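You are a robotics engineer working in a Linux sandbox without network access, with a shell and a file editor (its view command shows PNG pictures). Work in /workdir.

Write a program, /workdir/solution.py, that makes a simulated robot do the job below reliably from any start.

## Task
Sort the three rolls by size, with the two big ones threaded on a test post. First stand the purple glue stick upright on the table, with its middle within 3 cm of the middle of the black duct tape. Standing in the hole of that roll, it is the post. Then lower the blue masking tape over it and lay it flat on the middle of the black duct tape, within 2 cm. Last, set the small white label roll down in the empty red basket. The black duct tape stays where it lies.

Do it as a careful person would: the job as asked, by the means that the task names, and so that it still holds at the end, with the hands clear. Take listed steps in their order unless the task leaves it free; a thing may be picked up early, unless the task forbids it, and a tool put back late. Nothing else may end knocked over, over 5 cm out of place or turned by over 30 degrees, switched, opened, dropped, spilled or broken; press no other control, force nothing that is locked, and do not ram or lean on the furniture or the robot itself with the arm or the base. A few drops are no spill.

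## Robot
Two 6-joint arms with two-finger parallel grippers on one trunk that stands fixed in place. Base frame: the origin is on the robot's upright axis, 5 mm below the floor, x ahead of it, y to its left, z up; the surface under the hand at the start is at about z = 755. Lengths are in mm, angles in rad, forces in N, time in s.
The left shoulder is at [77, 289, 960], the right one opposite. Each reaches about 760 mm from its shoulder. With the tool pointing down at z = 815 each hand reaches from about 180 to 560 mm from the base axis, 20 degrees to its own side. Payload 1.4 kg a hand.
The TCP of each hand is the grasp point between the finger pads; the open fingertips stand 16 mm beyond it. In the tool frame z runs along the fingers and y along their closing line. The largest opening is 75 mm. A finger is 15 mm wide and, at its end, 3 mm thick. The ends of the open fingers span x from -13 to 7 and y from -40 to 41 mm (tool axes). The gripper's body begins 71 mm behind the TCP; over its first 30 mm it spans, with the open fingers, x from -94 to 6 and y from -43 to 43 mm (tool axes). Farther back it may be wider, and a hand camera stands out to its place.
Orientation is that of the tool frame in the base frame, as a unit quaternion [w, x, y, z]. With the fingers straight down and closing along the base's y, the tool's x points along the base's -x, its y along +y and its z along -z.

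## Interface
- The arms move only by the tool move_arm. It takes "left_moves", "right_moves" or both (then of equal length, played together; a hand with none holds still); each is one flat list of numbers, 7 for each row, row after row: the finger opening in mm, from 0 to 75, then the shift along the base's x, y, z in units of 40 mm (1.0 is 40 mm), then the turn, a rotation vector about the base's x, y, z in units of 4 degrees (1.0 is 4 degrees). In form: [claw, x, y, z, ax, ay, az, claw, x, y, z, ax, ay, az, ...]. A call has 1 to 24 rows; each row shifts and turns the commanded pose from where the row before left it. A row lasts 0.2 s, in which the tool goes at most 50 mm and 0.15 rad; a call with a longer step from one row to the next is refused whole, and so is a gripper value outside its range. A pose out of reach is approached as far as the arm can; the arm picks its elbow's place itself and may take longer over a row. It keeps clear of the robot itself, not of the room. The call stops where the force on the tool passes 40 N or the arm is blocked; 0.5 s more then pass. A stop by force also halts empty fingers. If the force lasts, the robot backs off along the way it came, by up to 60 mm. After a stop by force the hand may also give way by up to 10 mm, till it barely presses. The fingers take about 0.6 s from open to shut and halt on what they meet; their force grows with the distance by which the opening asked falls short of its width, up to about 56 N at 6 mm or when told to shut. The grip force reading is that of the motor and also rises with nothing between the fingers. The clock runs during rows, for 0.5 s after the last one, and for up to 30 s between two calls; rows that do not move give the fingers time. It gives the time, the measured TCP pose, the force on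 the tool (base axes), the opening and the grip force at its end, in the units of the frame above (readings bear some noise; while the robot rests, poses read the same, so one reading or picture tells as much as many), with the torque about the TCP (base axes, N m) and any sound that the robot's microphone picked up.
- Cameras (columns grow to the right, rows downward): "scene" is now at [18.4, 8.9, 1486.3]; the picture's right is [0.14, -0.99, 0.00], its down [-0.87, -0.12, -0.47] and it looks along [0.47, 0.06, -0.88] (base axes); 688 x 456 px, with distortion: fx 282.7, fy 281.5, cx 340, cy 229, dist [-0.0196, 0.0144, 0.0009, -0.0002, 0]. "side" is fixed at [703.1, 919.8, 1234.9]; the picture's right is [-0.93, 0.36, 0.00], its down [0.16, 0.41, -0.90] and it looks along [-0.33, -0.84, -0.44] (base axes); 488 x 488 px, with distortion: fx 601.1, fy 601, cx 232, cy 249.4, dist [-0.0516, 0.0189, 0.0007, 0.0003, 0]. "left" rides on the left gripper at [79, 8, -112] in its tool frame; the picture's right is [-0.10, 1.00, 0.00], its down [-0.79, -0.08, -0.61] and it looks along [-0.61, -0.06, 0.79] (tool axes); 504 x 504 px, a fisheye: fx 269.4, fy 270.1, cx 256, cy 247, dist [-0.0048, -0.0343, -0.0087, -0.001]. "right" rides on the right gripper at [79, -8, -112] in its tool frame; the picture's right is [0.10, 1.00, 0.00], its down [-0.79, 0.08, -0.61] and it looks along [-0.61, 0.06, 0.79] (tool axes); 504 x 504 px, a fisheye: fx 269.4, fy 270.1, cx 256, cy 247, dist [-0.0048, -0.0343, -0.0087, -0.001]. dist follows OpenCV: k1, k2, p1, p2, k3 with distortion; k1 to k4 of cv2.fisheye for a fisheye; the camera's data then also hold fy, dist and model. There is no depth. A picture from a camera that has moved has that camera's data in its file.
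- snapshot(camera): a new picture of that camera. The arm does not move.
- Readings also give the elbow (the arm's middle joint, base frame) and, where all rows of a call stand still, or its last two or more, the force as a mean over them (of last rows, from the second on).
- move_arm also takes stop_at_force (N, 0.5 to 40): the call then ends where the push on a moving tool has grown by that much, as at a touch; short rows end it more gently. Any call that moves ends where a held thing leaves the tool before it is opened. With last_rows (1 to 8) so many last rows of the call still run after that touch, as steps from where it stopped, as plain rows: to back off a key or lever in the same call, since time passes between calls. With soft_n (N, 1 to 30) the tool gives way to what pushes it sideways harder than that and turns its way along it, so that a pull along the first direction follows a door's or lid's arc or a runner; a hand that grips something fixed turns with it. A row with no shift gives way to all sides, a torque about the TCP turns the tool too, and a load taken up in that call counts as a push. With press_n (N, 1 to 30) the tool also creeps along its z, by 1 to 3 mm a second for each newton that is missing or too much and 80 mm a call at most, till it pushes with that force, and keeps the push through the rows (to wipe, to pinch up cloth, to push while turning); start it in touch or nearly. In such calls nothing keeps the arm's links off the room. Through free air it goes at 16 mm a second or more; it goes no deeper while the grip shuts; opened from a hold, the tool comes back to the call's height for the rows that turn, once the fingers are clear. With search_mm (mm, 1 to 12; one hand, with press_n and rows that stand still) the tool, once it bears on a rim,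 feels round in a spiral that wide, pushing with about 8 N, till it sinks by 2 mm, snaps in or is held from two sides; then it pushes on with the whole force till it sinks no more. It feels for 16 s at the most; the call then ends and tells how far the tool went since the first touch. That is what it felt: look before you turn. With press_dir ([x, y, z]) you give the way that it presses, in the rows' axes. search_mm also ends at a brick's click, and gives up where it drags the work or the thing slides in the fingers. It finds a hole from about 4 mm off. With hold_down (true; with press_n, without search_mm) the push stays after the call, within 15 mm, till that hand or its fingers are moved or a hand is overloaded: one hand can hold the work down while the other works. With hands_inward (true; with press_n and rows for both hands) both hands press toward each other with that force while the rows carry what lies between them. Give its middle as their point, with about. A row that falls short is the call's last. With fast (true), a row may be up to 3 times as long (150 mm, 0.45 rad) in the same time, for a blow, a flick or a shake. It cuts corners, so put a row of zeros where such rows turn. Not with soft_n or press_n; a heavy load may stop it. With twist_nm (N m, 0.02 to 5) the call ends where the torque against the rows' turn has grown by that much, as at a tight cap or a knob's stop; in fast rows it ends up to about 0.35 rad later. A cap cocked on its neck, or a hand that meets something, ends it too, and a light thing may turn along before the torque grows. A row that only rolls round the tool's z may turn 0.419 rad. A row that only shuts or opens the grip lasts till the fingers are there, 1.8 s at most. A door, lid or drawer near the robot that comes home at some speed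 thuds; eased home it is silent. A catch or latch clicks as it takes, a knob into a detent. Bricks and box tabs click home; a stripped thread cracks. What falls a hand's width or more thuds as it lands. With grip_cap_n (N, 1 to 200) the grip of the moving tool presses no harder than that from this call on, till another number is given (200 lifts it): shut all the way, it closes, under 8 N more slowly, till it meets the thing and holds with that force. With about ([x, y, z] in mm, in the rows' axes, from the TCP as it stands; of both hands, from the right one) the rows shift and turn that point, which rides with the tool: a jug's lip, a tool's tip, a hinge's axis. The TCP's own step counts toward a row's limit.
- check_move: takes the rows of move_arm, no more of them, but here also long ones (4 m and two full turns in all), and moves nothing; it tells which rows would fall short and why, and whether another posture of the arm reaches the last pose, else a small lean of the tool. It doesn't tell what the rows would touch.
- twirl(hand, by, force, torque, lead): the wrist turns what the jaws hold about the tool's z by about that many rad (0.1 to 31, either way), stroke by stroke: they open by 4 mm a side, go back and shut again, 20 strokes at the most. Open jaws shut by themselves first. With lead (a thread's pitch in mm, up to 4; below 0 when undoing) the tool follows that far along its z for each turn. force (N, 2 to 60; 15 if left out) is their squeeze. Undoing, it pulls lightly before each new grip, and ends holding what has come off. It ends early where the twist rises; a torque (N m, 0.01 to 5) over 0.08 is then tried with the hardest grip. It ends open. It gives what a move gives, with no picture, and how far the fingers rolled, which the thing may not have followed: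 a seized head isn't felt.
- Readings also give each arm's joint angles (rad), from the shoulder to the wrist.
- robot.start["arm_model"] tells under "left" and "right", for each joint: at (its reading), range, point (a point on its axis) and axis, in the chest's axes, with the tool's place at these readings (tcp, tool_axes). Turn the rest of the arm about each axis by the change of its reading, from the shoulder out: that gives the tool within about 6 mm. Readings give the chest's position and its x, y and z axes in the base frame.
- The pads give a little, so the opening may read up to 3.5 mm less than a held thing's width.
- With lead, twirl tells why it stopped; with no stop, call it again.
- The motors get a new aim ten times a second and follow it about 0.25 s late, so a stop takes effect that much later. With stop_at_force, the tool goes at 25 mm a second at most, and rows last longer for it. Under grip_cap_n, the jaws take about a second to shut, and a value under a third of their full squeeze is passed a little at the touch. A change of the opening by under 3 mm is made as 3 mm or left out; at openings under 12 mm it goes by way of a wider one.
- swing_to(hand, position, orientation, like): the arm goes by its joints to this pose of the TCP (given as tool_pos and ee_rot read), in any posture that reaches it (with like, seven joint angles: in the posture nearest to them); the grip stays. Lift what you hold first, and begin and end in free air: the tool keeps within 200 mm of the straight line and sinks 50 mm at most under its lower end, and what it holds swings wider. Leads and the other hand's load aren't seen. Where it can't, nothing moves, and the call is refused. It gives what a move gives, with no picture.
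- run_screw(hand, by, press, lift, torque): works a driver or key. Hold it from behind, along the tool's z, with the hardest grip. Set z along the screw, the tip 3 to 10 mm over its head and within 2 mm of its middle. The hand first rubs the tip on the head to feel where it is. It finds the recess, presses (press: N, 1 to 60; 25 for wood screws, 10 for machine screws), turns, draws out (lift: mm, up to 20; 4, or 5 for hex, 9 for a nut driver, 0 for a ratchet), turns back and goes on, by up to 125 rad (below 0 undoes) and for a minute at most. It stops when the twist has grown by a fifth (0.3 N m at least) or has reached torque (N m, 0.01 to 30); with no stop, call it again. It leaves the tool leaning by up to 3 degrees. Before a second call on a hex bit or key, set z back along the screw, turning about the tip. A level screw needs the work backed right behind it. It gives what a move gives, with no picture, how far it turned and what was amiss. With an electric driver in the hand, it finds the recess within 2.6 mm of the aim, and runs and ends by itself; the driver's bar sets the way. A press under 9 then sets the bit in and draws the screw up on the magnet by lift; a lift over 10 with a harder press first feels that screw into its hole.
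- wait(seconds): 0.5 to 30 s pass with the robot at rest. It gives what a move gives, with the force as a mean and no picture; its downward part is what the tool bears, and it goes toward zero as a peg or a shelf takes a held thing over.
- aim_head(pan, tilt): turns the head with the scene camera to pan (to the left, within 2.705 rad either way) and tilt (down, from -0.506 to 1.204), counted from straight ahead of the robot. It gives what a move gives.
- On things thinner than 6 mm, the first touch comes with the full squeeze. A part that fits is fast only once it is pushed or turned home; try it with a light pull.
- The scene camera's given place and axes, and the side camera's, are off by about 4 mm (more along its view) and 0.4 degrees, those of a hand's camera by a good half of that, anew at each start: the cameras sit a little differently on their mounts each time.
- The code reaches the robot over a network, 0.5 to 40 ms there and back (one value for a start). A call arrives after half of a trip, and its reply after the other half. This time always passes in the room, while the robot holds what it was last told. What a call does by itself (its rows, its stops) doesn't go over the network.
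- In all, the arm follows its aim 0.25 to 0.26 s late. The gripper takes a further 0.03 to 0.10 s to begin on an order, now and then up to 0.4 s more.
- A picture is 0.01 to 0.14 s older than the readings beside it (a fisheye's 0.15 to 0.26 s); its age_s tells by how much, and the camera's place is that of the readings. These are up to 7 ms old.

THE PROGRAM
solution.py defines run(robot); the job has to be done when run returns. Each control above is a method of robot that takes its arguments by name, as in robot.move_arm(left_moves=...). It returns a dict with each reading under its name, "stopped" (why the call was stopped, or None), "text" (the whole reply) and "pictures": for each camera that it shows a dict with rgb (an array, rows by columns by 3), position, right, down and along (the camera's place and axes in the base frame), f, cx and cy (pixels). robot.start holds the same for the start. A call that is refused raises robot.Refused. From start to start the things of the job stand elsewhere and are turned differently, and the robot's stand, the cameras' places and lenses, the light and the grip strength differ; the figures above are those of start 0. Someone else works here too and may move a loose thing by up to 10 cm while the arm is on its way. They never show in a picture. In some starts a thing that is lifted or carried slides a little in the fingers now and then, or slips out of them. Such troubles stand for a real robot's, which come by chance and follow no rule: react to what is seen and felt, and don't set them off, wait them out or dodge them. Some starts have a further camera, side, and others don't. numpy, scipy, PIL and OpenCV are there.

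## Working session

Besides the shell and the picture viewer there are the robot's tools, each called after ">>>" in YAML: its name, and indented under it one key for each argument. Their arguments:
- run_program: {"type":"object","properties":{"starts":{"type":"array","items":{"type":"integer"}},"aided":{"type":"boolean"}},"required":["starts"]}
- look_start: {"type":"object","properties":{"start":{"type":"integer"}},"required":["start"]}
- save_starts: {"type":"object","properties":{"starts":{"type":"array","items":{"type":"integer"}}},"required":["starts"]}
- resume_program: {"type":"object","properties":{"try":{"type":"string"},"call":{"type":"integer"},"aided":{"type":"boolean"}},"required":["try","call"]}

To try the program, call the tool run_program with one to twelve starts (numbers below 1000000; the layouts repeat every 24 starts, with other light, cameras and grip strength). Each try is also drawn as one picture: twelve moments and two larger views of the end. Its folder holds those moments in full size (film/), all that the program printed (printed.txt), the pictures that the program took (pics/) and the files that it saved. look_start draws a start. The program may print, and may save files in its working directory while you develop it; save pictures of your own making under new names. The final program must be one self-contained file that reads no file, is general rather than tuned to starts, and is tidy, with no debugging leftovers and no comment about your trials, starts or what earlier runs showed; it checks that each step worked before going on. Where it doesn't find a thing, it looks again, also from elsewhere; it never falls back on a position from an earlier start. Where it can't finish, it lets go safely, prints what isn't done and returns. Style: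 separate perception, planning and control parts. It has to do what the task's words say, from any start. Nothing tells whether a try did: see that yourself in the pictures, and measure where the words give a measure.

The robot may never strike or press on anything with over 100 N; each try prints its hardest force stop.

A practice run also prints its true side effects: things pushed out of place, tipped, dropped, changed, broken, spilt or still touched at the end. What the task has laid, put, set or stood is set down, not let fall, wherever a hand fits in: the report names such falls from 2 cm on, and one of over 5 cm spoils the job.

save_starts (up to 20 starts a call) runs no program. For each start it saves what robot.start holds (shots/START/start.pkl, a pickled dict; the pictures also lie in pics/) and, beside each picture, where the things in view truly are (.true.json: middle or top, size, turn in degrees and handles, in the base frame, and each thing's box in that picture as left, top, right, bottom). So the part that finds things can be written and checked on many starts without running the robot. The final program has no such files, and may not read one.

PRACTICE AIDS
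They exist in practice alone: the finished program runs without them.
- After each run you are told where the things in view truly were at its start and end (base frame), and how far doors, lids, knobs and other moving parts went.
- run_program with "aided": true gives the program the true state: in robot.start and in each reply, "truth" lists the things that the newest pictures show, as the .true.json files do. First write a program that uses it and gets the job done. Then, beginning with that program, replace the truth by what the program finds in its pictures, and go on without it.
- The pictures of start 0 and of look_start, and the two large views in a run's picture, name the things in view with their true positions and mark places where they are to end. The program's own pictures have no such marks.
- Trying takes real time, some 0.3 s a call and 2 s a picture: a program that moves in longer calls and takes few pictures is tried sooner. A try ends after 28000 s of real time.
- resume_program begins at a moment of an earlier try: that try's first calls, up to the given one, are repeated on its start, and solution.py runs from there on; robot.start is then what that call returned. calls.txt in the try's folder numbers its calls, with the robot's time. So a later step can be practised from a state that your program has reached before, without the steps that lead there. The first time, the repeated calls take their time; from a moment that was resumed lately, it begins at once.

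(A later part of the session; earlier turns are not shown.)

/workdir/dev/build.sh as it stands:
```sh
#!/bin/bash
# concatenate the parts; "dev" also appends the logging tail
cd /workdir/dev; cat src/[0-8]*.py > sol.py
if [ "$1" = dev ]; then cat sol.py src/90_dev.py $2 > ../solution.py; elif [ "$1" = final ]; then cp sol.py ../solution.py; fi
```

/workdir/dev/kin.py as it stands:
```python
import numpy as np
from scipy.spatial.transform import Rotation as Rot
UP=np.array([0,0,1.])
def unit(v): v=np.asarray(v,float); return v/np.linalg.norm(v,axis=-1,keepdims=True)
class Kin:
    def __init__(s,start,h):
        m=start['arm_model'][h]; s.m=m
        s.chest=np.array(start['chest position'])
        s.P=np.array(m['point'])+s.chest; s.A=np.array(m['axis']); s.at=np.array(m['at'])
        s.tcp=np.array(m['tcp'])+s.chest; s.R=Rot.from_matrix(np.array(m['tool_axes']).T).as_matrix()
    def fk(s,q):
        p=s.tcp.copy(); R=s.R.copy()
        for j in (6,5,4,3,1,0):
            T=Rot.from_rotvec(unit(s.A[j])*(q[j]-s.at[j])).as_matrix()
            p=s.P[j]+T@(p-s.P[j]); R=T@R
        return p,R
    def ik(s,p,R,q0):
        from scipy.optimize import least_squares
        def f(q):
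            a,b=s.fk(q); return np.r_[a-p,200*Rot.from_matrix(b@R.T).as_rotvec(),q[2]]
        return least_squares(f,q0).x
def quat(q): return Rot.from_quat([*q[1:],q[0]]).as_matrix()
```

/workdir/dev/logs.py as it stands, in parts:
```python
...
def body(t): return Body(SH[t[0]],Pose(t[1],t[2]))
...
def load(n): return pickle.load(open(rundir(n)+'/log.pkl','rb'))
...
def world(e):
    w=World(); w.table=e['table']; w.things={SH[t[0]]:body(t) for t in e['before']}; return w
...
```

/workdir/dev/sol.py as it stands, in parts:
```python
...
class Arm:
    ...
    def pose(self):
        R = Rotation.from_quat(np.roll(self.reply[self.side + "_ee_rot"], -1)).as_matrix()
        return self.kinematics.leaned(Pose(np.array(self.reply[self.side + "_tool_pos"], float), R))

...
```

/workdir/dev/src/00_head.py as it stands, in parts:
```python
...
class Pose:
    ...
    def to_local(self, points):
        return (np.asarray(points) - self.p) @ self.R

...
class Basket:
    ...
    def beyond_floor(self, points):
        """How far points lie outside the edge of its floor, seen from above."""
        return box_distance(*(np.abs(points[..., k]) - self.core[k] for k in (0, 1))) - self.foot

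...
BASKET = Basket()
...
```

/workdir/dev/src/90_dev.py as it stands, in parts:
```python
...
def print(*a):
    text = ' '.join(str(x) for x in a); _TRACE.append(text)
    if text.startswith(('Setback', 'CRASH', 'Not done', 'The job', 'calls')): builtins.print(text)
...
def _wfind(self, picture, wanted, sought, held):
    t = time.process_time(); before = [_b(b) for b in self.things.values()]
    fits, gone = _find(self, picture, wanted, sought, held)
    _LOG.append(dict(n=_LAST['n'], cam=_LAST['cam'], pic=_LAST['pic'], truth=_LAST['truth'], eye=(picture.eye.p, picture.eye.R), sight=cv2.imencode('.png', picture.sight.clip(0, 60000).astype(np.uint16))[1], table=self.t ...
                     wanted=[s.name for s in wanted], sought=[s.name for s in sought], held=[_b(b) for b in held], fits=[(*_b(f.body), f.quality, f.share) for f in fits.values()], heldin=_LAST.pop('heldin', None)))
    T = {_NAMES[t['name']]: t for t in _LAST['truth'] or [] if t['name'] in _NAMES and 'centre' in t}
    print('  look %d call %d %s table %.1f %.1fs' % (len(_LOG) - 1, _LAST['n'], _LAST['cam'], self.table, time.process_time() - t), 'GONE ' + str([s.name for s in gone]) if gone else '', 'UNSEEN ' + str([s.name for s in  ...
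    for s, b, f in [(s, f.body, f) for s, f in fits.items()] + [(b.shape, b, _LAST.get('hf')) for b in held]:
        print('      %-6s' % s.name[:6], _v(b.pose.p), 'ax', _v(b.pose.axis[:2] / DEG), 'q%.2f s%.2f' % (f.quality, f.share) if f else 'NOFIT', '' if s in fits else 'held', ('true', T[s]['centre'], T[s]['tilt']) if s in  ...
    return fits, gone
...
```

```bash
cd /workdir/dev && python3 sumr.py 9 | cut -c1-420; grep -n "PLACE\|Setback" ../runs/009_start19/trace.txt | cut -c1-120; awk '/PLACE.*label/{f=1} f' ../runs/009_start19/trace.txt | grep -v "scene" | sed -e "s/('true', /T/; s/\.0,/,/g; s/\.0\]/]/g; s/ F .*//; s/  */ /g" | cut -c1-130 | head -70
```

```text
009_start7 r40:glue G slid(4.4,2.5) R r10:mask G R l36:labe G NOFIT R <The job is done.> <calls 105 looks 31 cpu 13>
009_start18 l10:glue G R r10:mask G R l20:labe G <Setback: the label roll slipped out of the fingers.> l20:labe G slid(5.7,1.4) R <The job is done.> <calls 145 looks 54 cpu 18>
009_start19 r30:glue G R r10:mask G R l36:labe look18:GONE ['label roll'] <Setback: the label roll is not where it was.> l36:labe G slid(5.8,1.6) slid(6.8,0.9) slid(4.3,0.8) <Setback: the hand could not be lined up.> slid(4.8,2.6) R <The job is done.> <calls 170 looks 60 cpu 19>
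009_start24 r10:glue G slid(4.7,0.2) R r10:mask G R l36:labe G slid(5.9,0.7) R <The job is done.> <calls 120 looks 40 cpu 15>
009_start25 r20:glue G R r10:mask G <Setback: the masking tape slipped out of the fingers.> <Setback: no hand can take the masking tape.>x14 <Not done: lay the masking tape over the post; set the label roll in the basket.> <calls 70 looks 30 cpu 14>
009_start26 r20:glue G R r20:mask G R l36:labe G slid(6.4,0.9) NOFIT R <The job is done.> <calls 102 looks 31 cpu 9>
32:PLACE ('right', 'stand the glue stick in the duct tape', 24.0, 26.3)
89:PLACE ('right', 'lay the masking tape over the post', 17.3, 53.4)
140:Setback: the label roll is not where it was.
172:PLACE ('left', 'set the label roll in the basket', 66.9, 32.6)
297:Setback: the hand could not be lined up.
304:PLACE ('left', 'set the label roll in the basket', 66.9, 32.9)
PLACE ('left', 'set the label roll in the basket', 66.9, 32.6)
 l line_up call 93 to [627.4 352.2 935.3] by [293.4 165.0 122] err [3.8 -5.2 4.6] [0.2 -0.7 0.4]
 l settle call 94 to [627.4 352.2 935.3] by [-3.8 5.2 -4.6] err [1.7 1.4 1.8] [-0.1 -0.6 0.3]
 basket [586.3 298.8 805.3] ax [-0.5 0] q0.98 s0.71 T[582, 301, 812], 0)
 label [632.2 352.6 928.9] ax [-0.6 0.1] q0.86 s1.00 held T[631, 353, 930], 0)
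 in hand [2.3 -0.2 8.5] [-33.8 -0.1 -46.3] change 0.1 mm 0.2 deg
 look 26 call 96 left table 748.9 0.5s 
 basket [586.8 270.7 806.3] ax [-0.6 -0.7] q0.76 s0.31 T[582, 301, 812], 0)
 label [632.0 352.8 928.4] ax [-0.4 -0.1] q0.89 s1.00 held T[631, 353, 930], 0)
 l settle call 97 to [636.5 332.9 933.5] by [7.4 -20.7 -3.6] err [-2.6 2.0 -2.7] [-0.1 0.2 -0.8]
 basket [586.4 298.9 805.2] ax [-0.4 0] q0.99 s0.67 T[582, 301, 812], 0)
 label [636.9 333.8 922.6] ax [0.2 0.1] q0.89 s1.00 held T[635, 336, 924], 1)
 in hand [2.3 -0.2 8.5] [-33.8 -0.1 -46.2] change 0.1 mm 0.1 deg
 look 28 call 99 left table 748.9 0.5s 
 basket [578.5 282.4 810.8] ax [-0.3 -0.2] q0.79 s0.27 T[582, 301, 812], 0)
 label [636.5 333.5 922.4] ax [0.2 0] q0.89 s1.00 held T[635, 336, 924], 1)
 l settle call 100 to [629.0 344.1 808] by [-4.9 9.2 -122.8] err [1.9 -4.4 5.2] [0.2 -0.2 -0.1]
 l settle call 101 to [629.5 342.7 809.6] by [-1.4 3.0 -3.6] err [-1.2 0.4 -1.1] [-0.1 0.2 0.2]
 basket [586.3 298.7 805.2] ax [-0.4 0.1] q1.00 s0.66 T[582, 301, 812], 0)
 label [631.2 342.0 800.3] ax [0.2 0.1] q0.89 s1.00 held T[630, 342, 802], 1)
 in hand [2.3 -0.2 8.4] [-33.9 -0.1 -46.2] change 0.1 mm 0.1 deg
 look 30 call 103 left table 748.9 0.7s 
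 basket [560.0 317.6 807.8] ax [-0.5 -0.4] q0.62 s0.17 T[582, 301, 812], 0)
 label [631.3 342.0 800] ax [0.1 -0.1] q0.90 s1.00 held T[630, 342, 802], 1)
 l settle call 104 to [633.1 330.7 805] by [4.8 -12.4 -3.5] err [-2.8 4.2 -3.9] [-0.1 0.6 0.1]
 l settle call 105 to [632.3 332.0 801.7] by [2.0 -2.9 0.6] err [2.1 -0.7 1.5] [-0.2 -0.3 0]
 basket [586.4 298.9 805.3] ax [-0.5 0.1] q1.00 s0.66 T[582, 301, 812], 0)
 label [637.4 330.3 795] ax [-0.3 0.2] q0.90 s1.00 held T[636, 333, 797], 1)
 in hand [2.4 -0.2 8.4] [-33.9 -0.0 -46.2] change 0.0 mm 0.1 deg
 look 32 call 107 left table 748.9 0.8s UNSEEN ['basket']
 label [637.1 330.4 795] ax [-0.3 0] q0.86 s1.00 held T[636, 333, 797], 1)
 l line_up call 108 to [634.4 331.3 933.2] by [0.0 0.0 130] err [0.0 -0.3 -14.8] [-0.1 1.0 0]
 l settle call 109 to [644.3 309.5 932.5] by [9.9 -21.5 14.1] err [2.0 0.6 12.7] [0.1 -1.1 -0.3]
 l settle call 110 to [644.9 309.7 936.3] by [-1.4 -0.4 -8.9] err [0.2 -0.5 4.8] [0.0 -0.6 0]
 basket [586.4 299.0 805.1] ax [-0.4 0] q0.96 s0.68 T[582, 301, 812], 0)
 label [648.1 308.2 932.9] ax [-0.6 -0] q0.86 s1.00 held T[647, 311, 934], 1)
 in hand [2.3 -0.2 8.4] [-33.9 -0.0 -46.2] change 0.0 mm 0.0 deg
 look 34 call 112 left table 748.9 0.5s 
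 basket [579.9 283.6 809.9] ax [-0.4 -0.3] q0.88 s0.27 T[582, 301, 812], 0)
 label [647.9 308.4 932.3] ax [-0.6 -0.2] q0.89 s1.00 held T[647, 311, 934], 1)
 l settle call 113 to [637.9 293.6 937.1] by [-7.2 -15.6 -4] err [-1.9 -0.4 -18] [0.0 1.8 -0.3]
 l settle call 114 to [637.3 293.5 929.6] by [1.3 0.3 10.5] err [-0.4 0.1 0.7] [-0.0 0.4 0.4]
 basket [586.5 299.0 804.9] ax [-0.3 0.1] q0.98 s0.63 T[582, 301, 812], 0)
 label [639.8 292.6 922.1] ax [0.4 0] q0.89 s1.00 held T[639, 295, 923], 1)
 in hand [2.3 -0.1 8.4] [-33.9 -0.1 -46.2] change 0.1 mm 0.1 deg
 look 36 call 116 left table 748.9 0.5s 
 basket [580.6 283.5 810.8] ax [-0.5 -0.1] q0.86 s0.26 T[582, 301, 812], 0)
 label [639.6 292.6 921.9] ax [0.4 -0.2] q0.90 s1.00 held T[639, 295, 923], 1)
 l settle call 117 to [638.6 293.5 808] by [1.7 -0.1 -122.3] err [0.6 0.4 18.5] [0.1 -1.8 0.2]
 l settle call 118 to [638.8 293.6 813.6] by [-0.4 -0.3 -12.9] err [-2.3 0.1 -5.8] [0.0 0.3 -0]
 basket [586.7 299.0 804.9] ax [-0.3 0.1] q1.00 s0.61 T[582, 301, 812], 0)
 label [639.4 292.8 799.6] ax [0.3 -0] q0.90 s1.00 held T[638, 295, 801], 0)
 in hand [2.4 -0.2 8.4] [-33.9 -0.1 -46.2] change 0.1 mm 0.0 deg
 look 38 call 120 left table 748.9 0.9s UNSEEN ['basket']
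 label [639.0 292.7 799.3] ax [0.2 -0.3] q0.87 s1.00 held T[638, 295, 801], 0)
 l line_up call 121 to [636.5 293.7 937.8] by [0.0 0.0 130] err [3.9 -0.1 -4.9] [-0.0 0.0 -0]
 l settle call 122 to [644.6 309.6 932.1] by [4.2 16.0 -0.8] err [-0.2 -2.2 5.2] [0.3 -0.2 0.1]
 basket [586.4 299.0 805.1] ax [-0.4 0] q0.99 s0.67 T[582, 301, 812], 0)
 label [647.3 306.5 929.2] ax [-0.2 -0.3] q0.87 s1.00 held T[646, 306, 929], 1)
 in hand [2.3 -0.2 8.4] [-33.9 -0.1 -46.2] change 0.1 mm 0.1 deg
 look 40 call 124 left table 748.9 0.5s 
 basket [587.3 275.0 806.2] ax [-0.6 -0.7] q0.88 s0.27 T[582, 301, 812], 0)
 label [647.4 306.5 928.8] ax [-0.2 -0.4] q0.89 s1.00 held T[646, 306, 927], 1)
 l settle call 125 to [645.2 285.7 933.4] by [0.8 -21.7 -3.9] err [-1.2 3.0 -1] [-0.2 0.3 -0.3]
 basket [586.4 299.0 804.8] ax [-0.3 0.1] q1.00 s0.62 T[582, 301, 812], 0)
 label [646.9 287.6 924.2] ax [0.3 0.2] q0.89 s1.00 held T[646, 290, 920], 2)
 in hand [5.6 -0.2 13.2] [-32.6 0.0 -47.1] change 5.8 mm 1.6 deg
 look 42 call 127 left table 748.9 0.5s 
 basket [580.5 283.5 810.5] ax [-0.4 -0.2] q0.88 s0.27 T[582, 301, 812], 0)
 label [647.2 287.5 918.1] ax [-1.3 0.5] q0.91 s1.00 held T[646, 290, 920], 2)
```

```bash
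cd /workdir/dev && cat > bk2.py <<'E'
from logs import *
for d in sorted(glob.glob('/workdir/runs/00[789]_*')):
    L=pickle.load(open(d+'/log.pkl','rb')); head=None; out=[]; off=None; off0=None
    for e in L:
        T={t['name']:t for t in e['truth'] or [] if 'centre' in t}; F={f[0]:f for f in e['fits']}
        if 'spare basket' in T: tb=np.array(T['spare basket']['centre'])
        if e['cam']=='scene' and 'basket' in F: head=F['basket'][1]
        if e['cam']=='scene' and 'label roll' in F and 'spare label roll' in T and off is None: hl=F['label roll'][1]-T['spare label roll']['centre']
        if e['cam']!='scene' and 'spare label roll' in T:
            if 'label roll' in F and off is None: off0=F['label roll'][1]-T['spare label roll']['centre']
            if e['held'] and e['held'][0][0]=='label roll': off=e['held'][0][1]-T['spare label roll']['centre']; last=e
    if off is None: continue
    w=world(last); b=[e for e in L if e['cam']=='scene'][-1]; B=body([f for f in b['fits'] if f[0]=='basket'][0])
    tl=[t for t in b['truth'] if t['name']=='spare label roll']
    print(d[-11:],'head err on label',hl[:2].round(),'hand err at pick',off0[:2].round(),'at place',off[:2].round(),'basket',head[:2].round(),'final gap to wall %.0f'%(-BASKET.beyond_floor(B.pose.to_local(np.array(tl[0]['centre'])))-34) if tl else '')
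E
python3 bk2.py; ./build.sh; python3 t6.py | cut -c1-160
```

```text
/007_start0 head err on label [-1.  2.] hand err at pick [-0.  2.] at place [ 0. -3.] basket [633. 269.] final gap to wall 23
/007_start1 head err on label [-2.  1.] hand err at pick [-1. -0.] at place [-10. -11.] basket [684. 248.] final gap to wall -341
/007_start2 head err on label [ 3. -1.] hand err at pick [ 1. -2.] at place [ 0. -2.] basket [705. 188.] final gap to wall 17
/007_start3 head err on label [2. 3.] hand err at pick [-1.  2.] at place [ 0. -1.] basket [650. 261.] final gap to wall 25
/007_start4 head err on label [ 4. -2.] hand err at pick [-4. -4.] at place [-2. -3.] basket [557. 156.] final gap to wall 77
/007_start5 head err on label [5. 0.] hand err at pick [ 8. 13.] at place [2. 6.] basket [602. 114.] final gap to wall 36
008_start10 head err on label [6. 2.] hand err at pick [-0.  0.] at place [1. 1.] basket [601. 415.] final gap to wall 75
008_start11 head err on label [-2.  2.] hand err at pick [-0.  0.] at place [1. 1.] basket [577. 162.] final gap to wall 33
008_start12 head err on label [-2.  4.] hand err at pick [-3. -2.] at place [0. 2.] basket [621. 324.] final gap to wall 27
008_start13 head err on label [ 8. -8.] hand err at pick [-3. -7.] at place [1. 2.] basket [632. 339.] final gap to wall 13
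008_start14 head err on label [-0.  5.] hand err at pick [-2. -6.] at place [-0.  5.] basket [577. 347.] final gap to wall 77
008_start15 head err on label [ 0. -0.] hand err at pick [-1. -8.] at place [ 1. -0.] basket [668. 180.] final gap to wall 16
008_start16 head err on label [-5.  2.] hand err at pick [6. 5.] at place [5. 1.] basket [648. 183.] final gap to wall 30
008_start17 head err on label [-0.  2.] hand err at pick [ 2. -4.] at place [-0. -4.] basket [645. 352.] final gap to wall 24
/008_start6 head err on label [9. 3.] hand err at pick [3. 3.] at place [2. 1.] basket [693.  68.] final gap to wall 17
/008_start7 head err on label [9. 3.] hand err at pick [-1. -2.] at place [-15.   5.] basket [689. 305.] final gap to wall -332
/008_start9 head err on label [2. 4.] hand err at pick [-19. -36.] at place [17. -6.] basket [560. 162.] final gap to wall 70
009_start18 head err on label [0. 3.] hand err at pick [-0.  2.] at place [-1.  3.] basket [542. 494.] final gap to wall 29
009_start19 head err on label [5. 1.] hand err at pick [-0.  1.] at place [ 1. -2.] basket [583. 297.] final gap to wall 91
009_start24 head err on label [3. 4.] hand err at pick [ 0. -5.] at place [1. 1.] basket [635. 266.] final gap to wall 38
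009_start26 head err on label [4. 3.] hand err at pick [1. 0.] at place [ 0. -2.] basket [707. 190.] final gap to wall 33
/009_start7 head err on label [9. 3.] hand err at pick [-1. -2.] at place [1. 1.] basket [682. 306.] final gap to wall 33
[-0.585, 0.35, 1.22, 1.329, 0.007, 0.587] [0.585, 0.351, 0.0, 1.459, 1.33, 1.576, 0.585] [ 0.  0. -0.]
[0.501, 0.205, 1.407, 1.286, 0.007, -0.503] [0.501, 0.204, 0.0, 1.648, 1.286, 1.564, 0.503] [-0.  0.  0.]
[ 0.3  0.4  1.2  0.9  0.5 -1. ] 208
 0 | r p 10 70 r   1   -7 c0.0 0.1 g50 25 38 d 0 0.1s | r p 10 18 r  14  -12 c0.0 1.8 g39 11 34 d 0 0.3s | l p 36 34 r -34  -32 c0.1 0.1 g30 32 31 d 0 0.3s
 1 | r p 20 70 r  -2    6 c0.0 0.2 g41 24 38 d 0 0.1s | r p 10 18 r   0  -16 c0.0 1.8 g31 11 35 d 0 0.2s | l p 20 44 r -57  -13 c0.1 1.5 g36 21 37 d 0 0.3s
 2 | r p 20 70 r   4    4 c0.0 0.2 g48 24 38 d 0 0.1s | r p 10 18 r   8  -51 c0.0 1.9 g50 11 35 d 0 0.1s | l p 36 44 r -46   17 c0.1 1.5 g50  9 34 d 0 0.3s
 3 | r p 10 70 r  -6   -6 c0.0 0.1 g43 25 38 d 0 0.1s | r p 10 18 r   1  -15 c0.0 1.8 g50 11 34 d 0 0.2s | l p 44 34 r -97   -2 c0.4 0.2 g34 25 37 d 0 0.4s
 4 | r p 10 70 r  -2   -5 c0.0 0.1 g32 25 34 d 0 0.1s | r p  0 18 r -16    0 c0.2 1.6 g25 12 18 d 0 0.1s | l p 44 34 r -37    0 c1.2 0.0 g13 30 25 d 0 0.3s
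 5 | r p 10 70 r -45   -4 c0.1 0.1 g29 25 21 d 0 0.1s | r p  0 18 r  45  -11 c0.0 1.6 g30 12 16 d25 0.2s | l p 36 34 r -31   10 c0.2 0.0 g26 32 31 d 0 0.3s
 6 | r p 20 70 r  -6   -6 c0.0 0.2 g50 24 38 d 0 0.1s | r p 10 18 r  11  -30 c0.0 1.9 g33 10 35 d 0 0.2s | l p 44 34 r  -7  -26 c0.0 0.1 g34 30 31 d 0 0.3s
 7 | l p 40 70 r   1    3 c0.0 0.4 g50 20 33 d 0 0.0s | r p 10 18 r  -4  -17 c0.0 1.9 g50 11 32 d 0 0.2s | l p 28 44 r   4    0 c0.0 1.3 g50 18 42 d 0 0.3s
 8 | r p 30 70 r  -7   -7 c0.0 0.3 g50 22 30 d 0 0.0s | r p 10 18 r  -2    2 c0.0 1.8 g50 11 31 d 0 0.2s | l p 44 34 r -36   11 c0.1 0.1 g50 28 37 d 0 0.4s
 9 | r p 10 70 r  -2   -1 c0.0 0.1 g47 25 38 d 0 0.1s | r p 10 18 r  17    6 c0.0 1.8 g33 11 29 d 0 0.2s | l p 28 34 r -51   22 c0.1 0.1 g34 33 38 d 0 0.4s
10 | r p 20 70 r   5    5 c0.0 0.2 g50 24 33 d 0 0.1s | r p 10 18 r   4  -15 c0.0 1.8 g50 11 34 d 0 0.2s | l p 28 34 r  86   17 c0.5 0.0 g22 30 28 d 0 0.3s
11 | r p 20 70 r  -5    1 c0.0 0.3 g50 24 38 d 0 0.1s | r p 20 18 r   3  -23 c0.0 1.9 g34 11 35 d 0 0.2s | l p 44 34 r -32   -0 c0.7 0.0 g24 30 28 d 0 0.3s
12 | r p 10 70 r  -3    3 c0.0 0.1 g50 25 38 d 0 0.1s | r p 10 18 r  -7   -3 c0.0 1.8 g50 11 35 d 0 0.2s | l p 44 34 r -47  -16 c0.2 0.4 g50 25 33 d 0 0.5s
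13 | r p 40 70 r  41    6 c0.1 0.4 g33 20 31 d 0 0.1s | r p 20 18 r   7  -17 c0.0 1.9 g50 11 35 d 0 0.1s | l p 20 34 r   2   -0 c0.0 1.1 g39 21 43 d 0 0.4s
14 | r p 10 70 r   6    0 c0.0 0.1 g50 25 32 d 0 0.1s | l p 10 18 r -15   13 c0.0 1.8 g31 11 15 d 0 0.3s | l p 10 44 r  41  -37 c0.0 0.3 g30 26 43 d 0 0.3s
15 | r p 10 70 r   6    7 c0.0 0.1 g50 25 38 d 0 0.1s | r p 10 18 r  10    2 c0.0 1.8 g41 11 34 d 0 0.2s | l p 20 44 r -40  -22 c0.6 1.2 g18 21 28 d 0 0.4s
16 | r p 10 70 r  -5   -2 c0.0 0.1 g50 25 36 d 0 0.1s | r p 10 18 r -19  -10 c0.0 1.8 g31 11 35 d 0 0.2s | l p 44 34 r -11  -22 c0.0 0.2 g50 25 34 d 0 0.3s
17 | r p 20 70 r   2   -3 c0.0 0.2 g50 24 36 d 0 0.1s | r p  0 18 r  64    4 c0.1 1.6 g35 12 30 d 0 0.2s | l p 44 34 r -67  -14 c0.3 0.2 g50 30 50 d 0 0.4s
18 | l p 10 70 r  -2   -0 c0.0 0.1 g50 25 38 d 0 0.1s | r p 10 18 r   9   14 c0.0 1.8 g35 11 12 d25 0.2s | l p 20 34 r  80   -7 c0.4 0.1 g22 35 27 d 0 0.3s
19 | r p 30 70 r  13   -7 c0.1 0.3 g28 22 30 d 0 0.1s | r p 20 18 r  -1   -2 c0.0 1.9 g50 11 35 d 0 0.2s | l p 28 34 r  54  -39 c0.2 0.1 g28 27 46 d 0 0.4s
```

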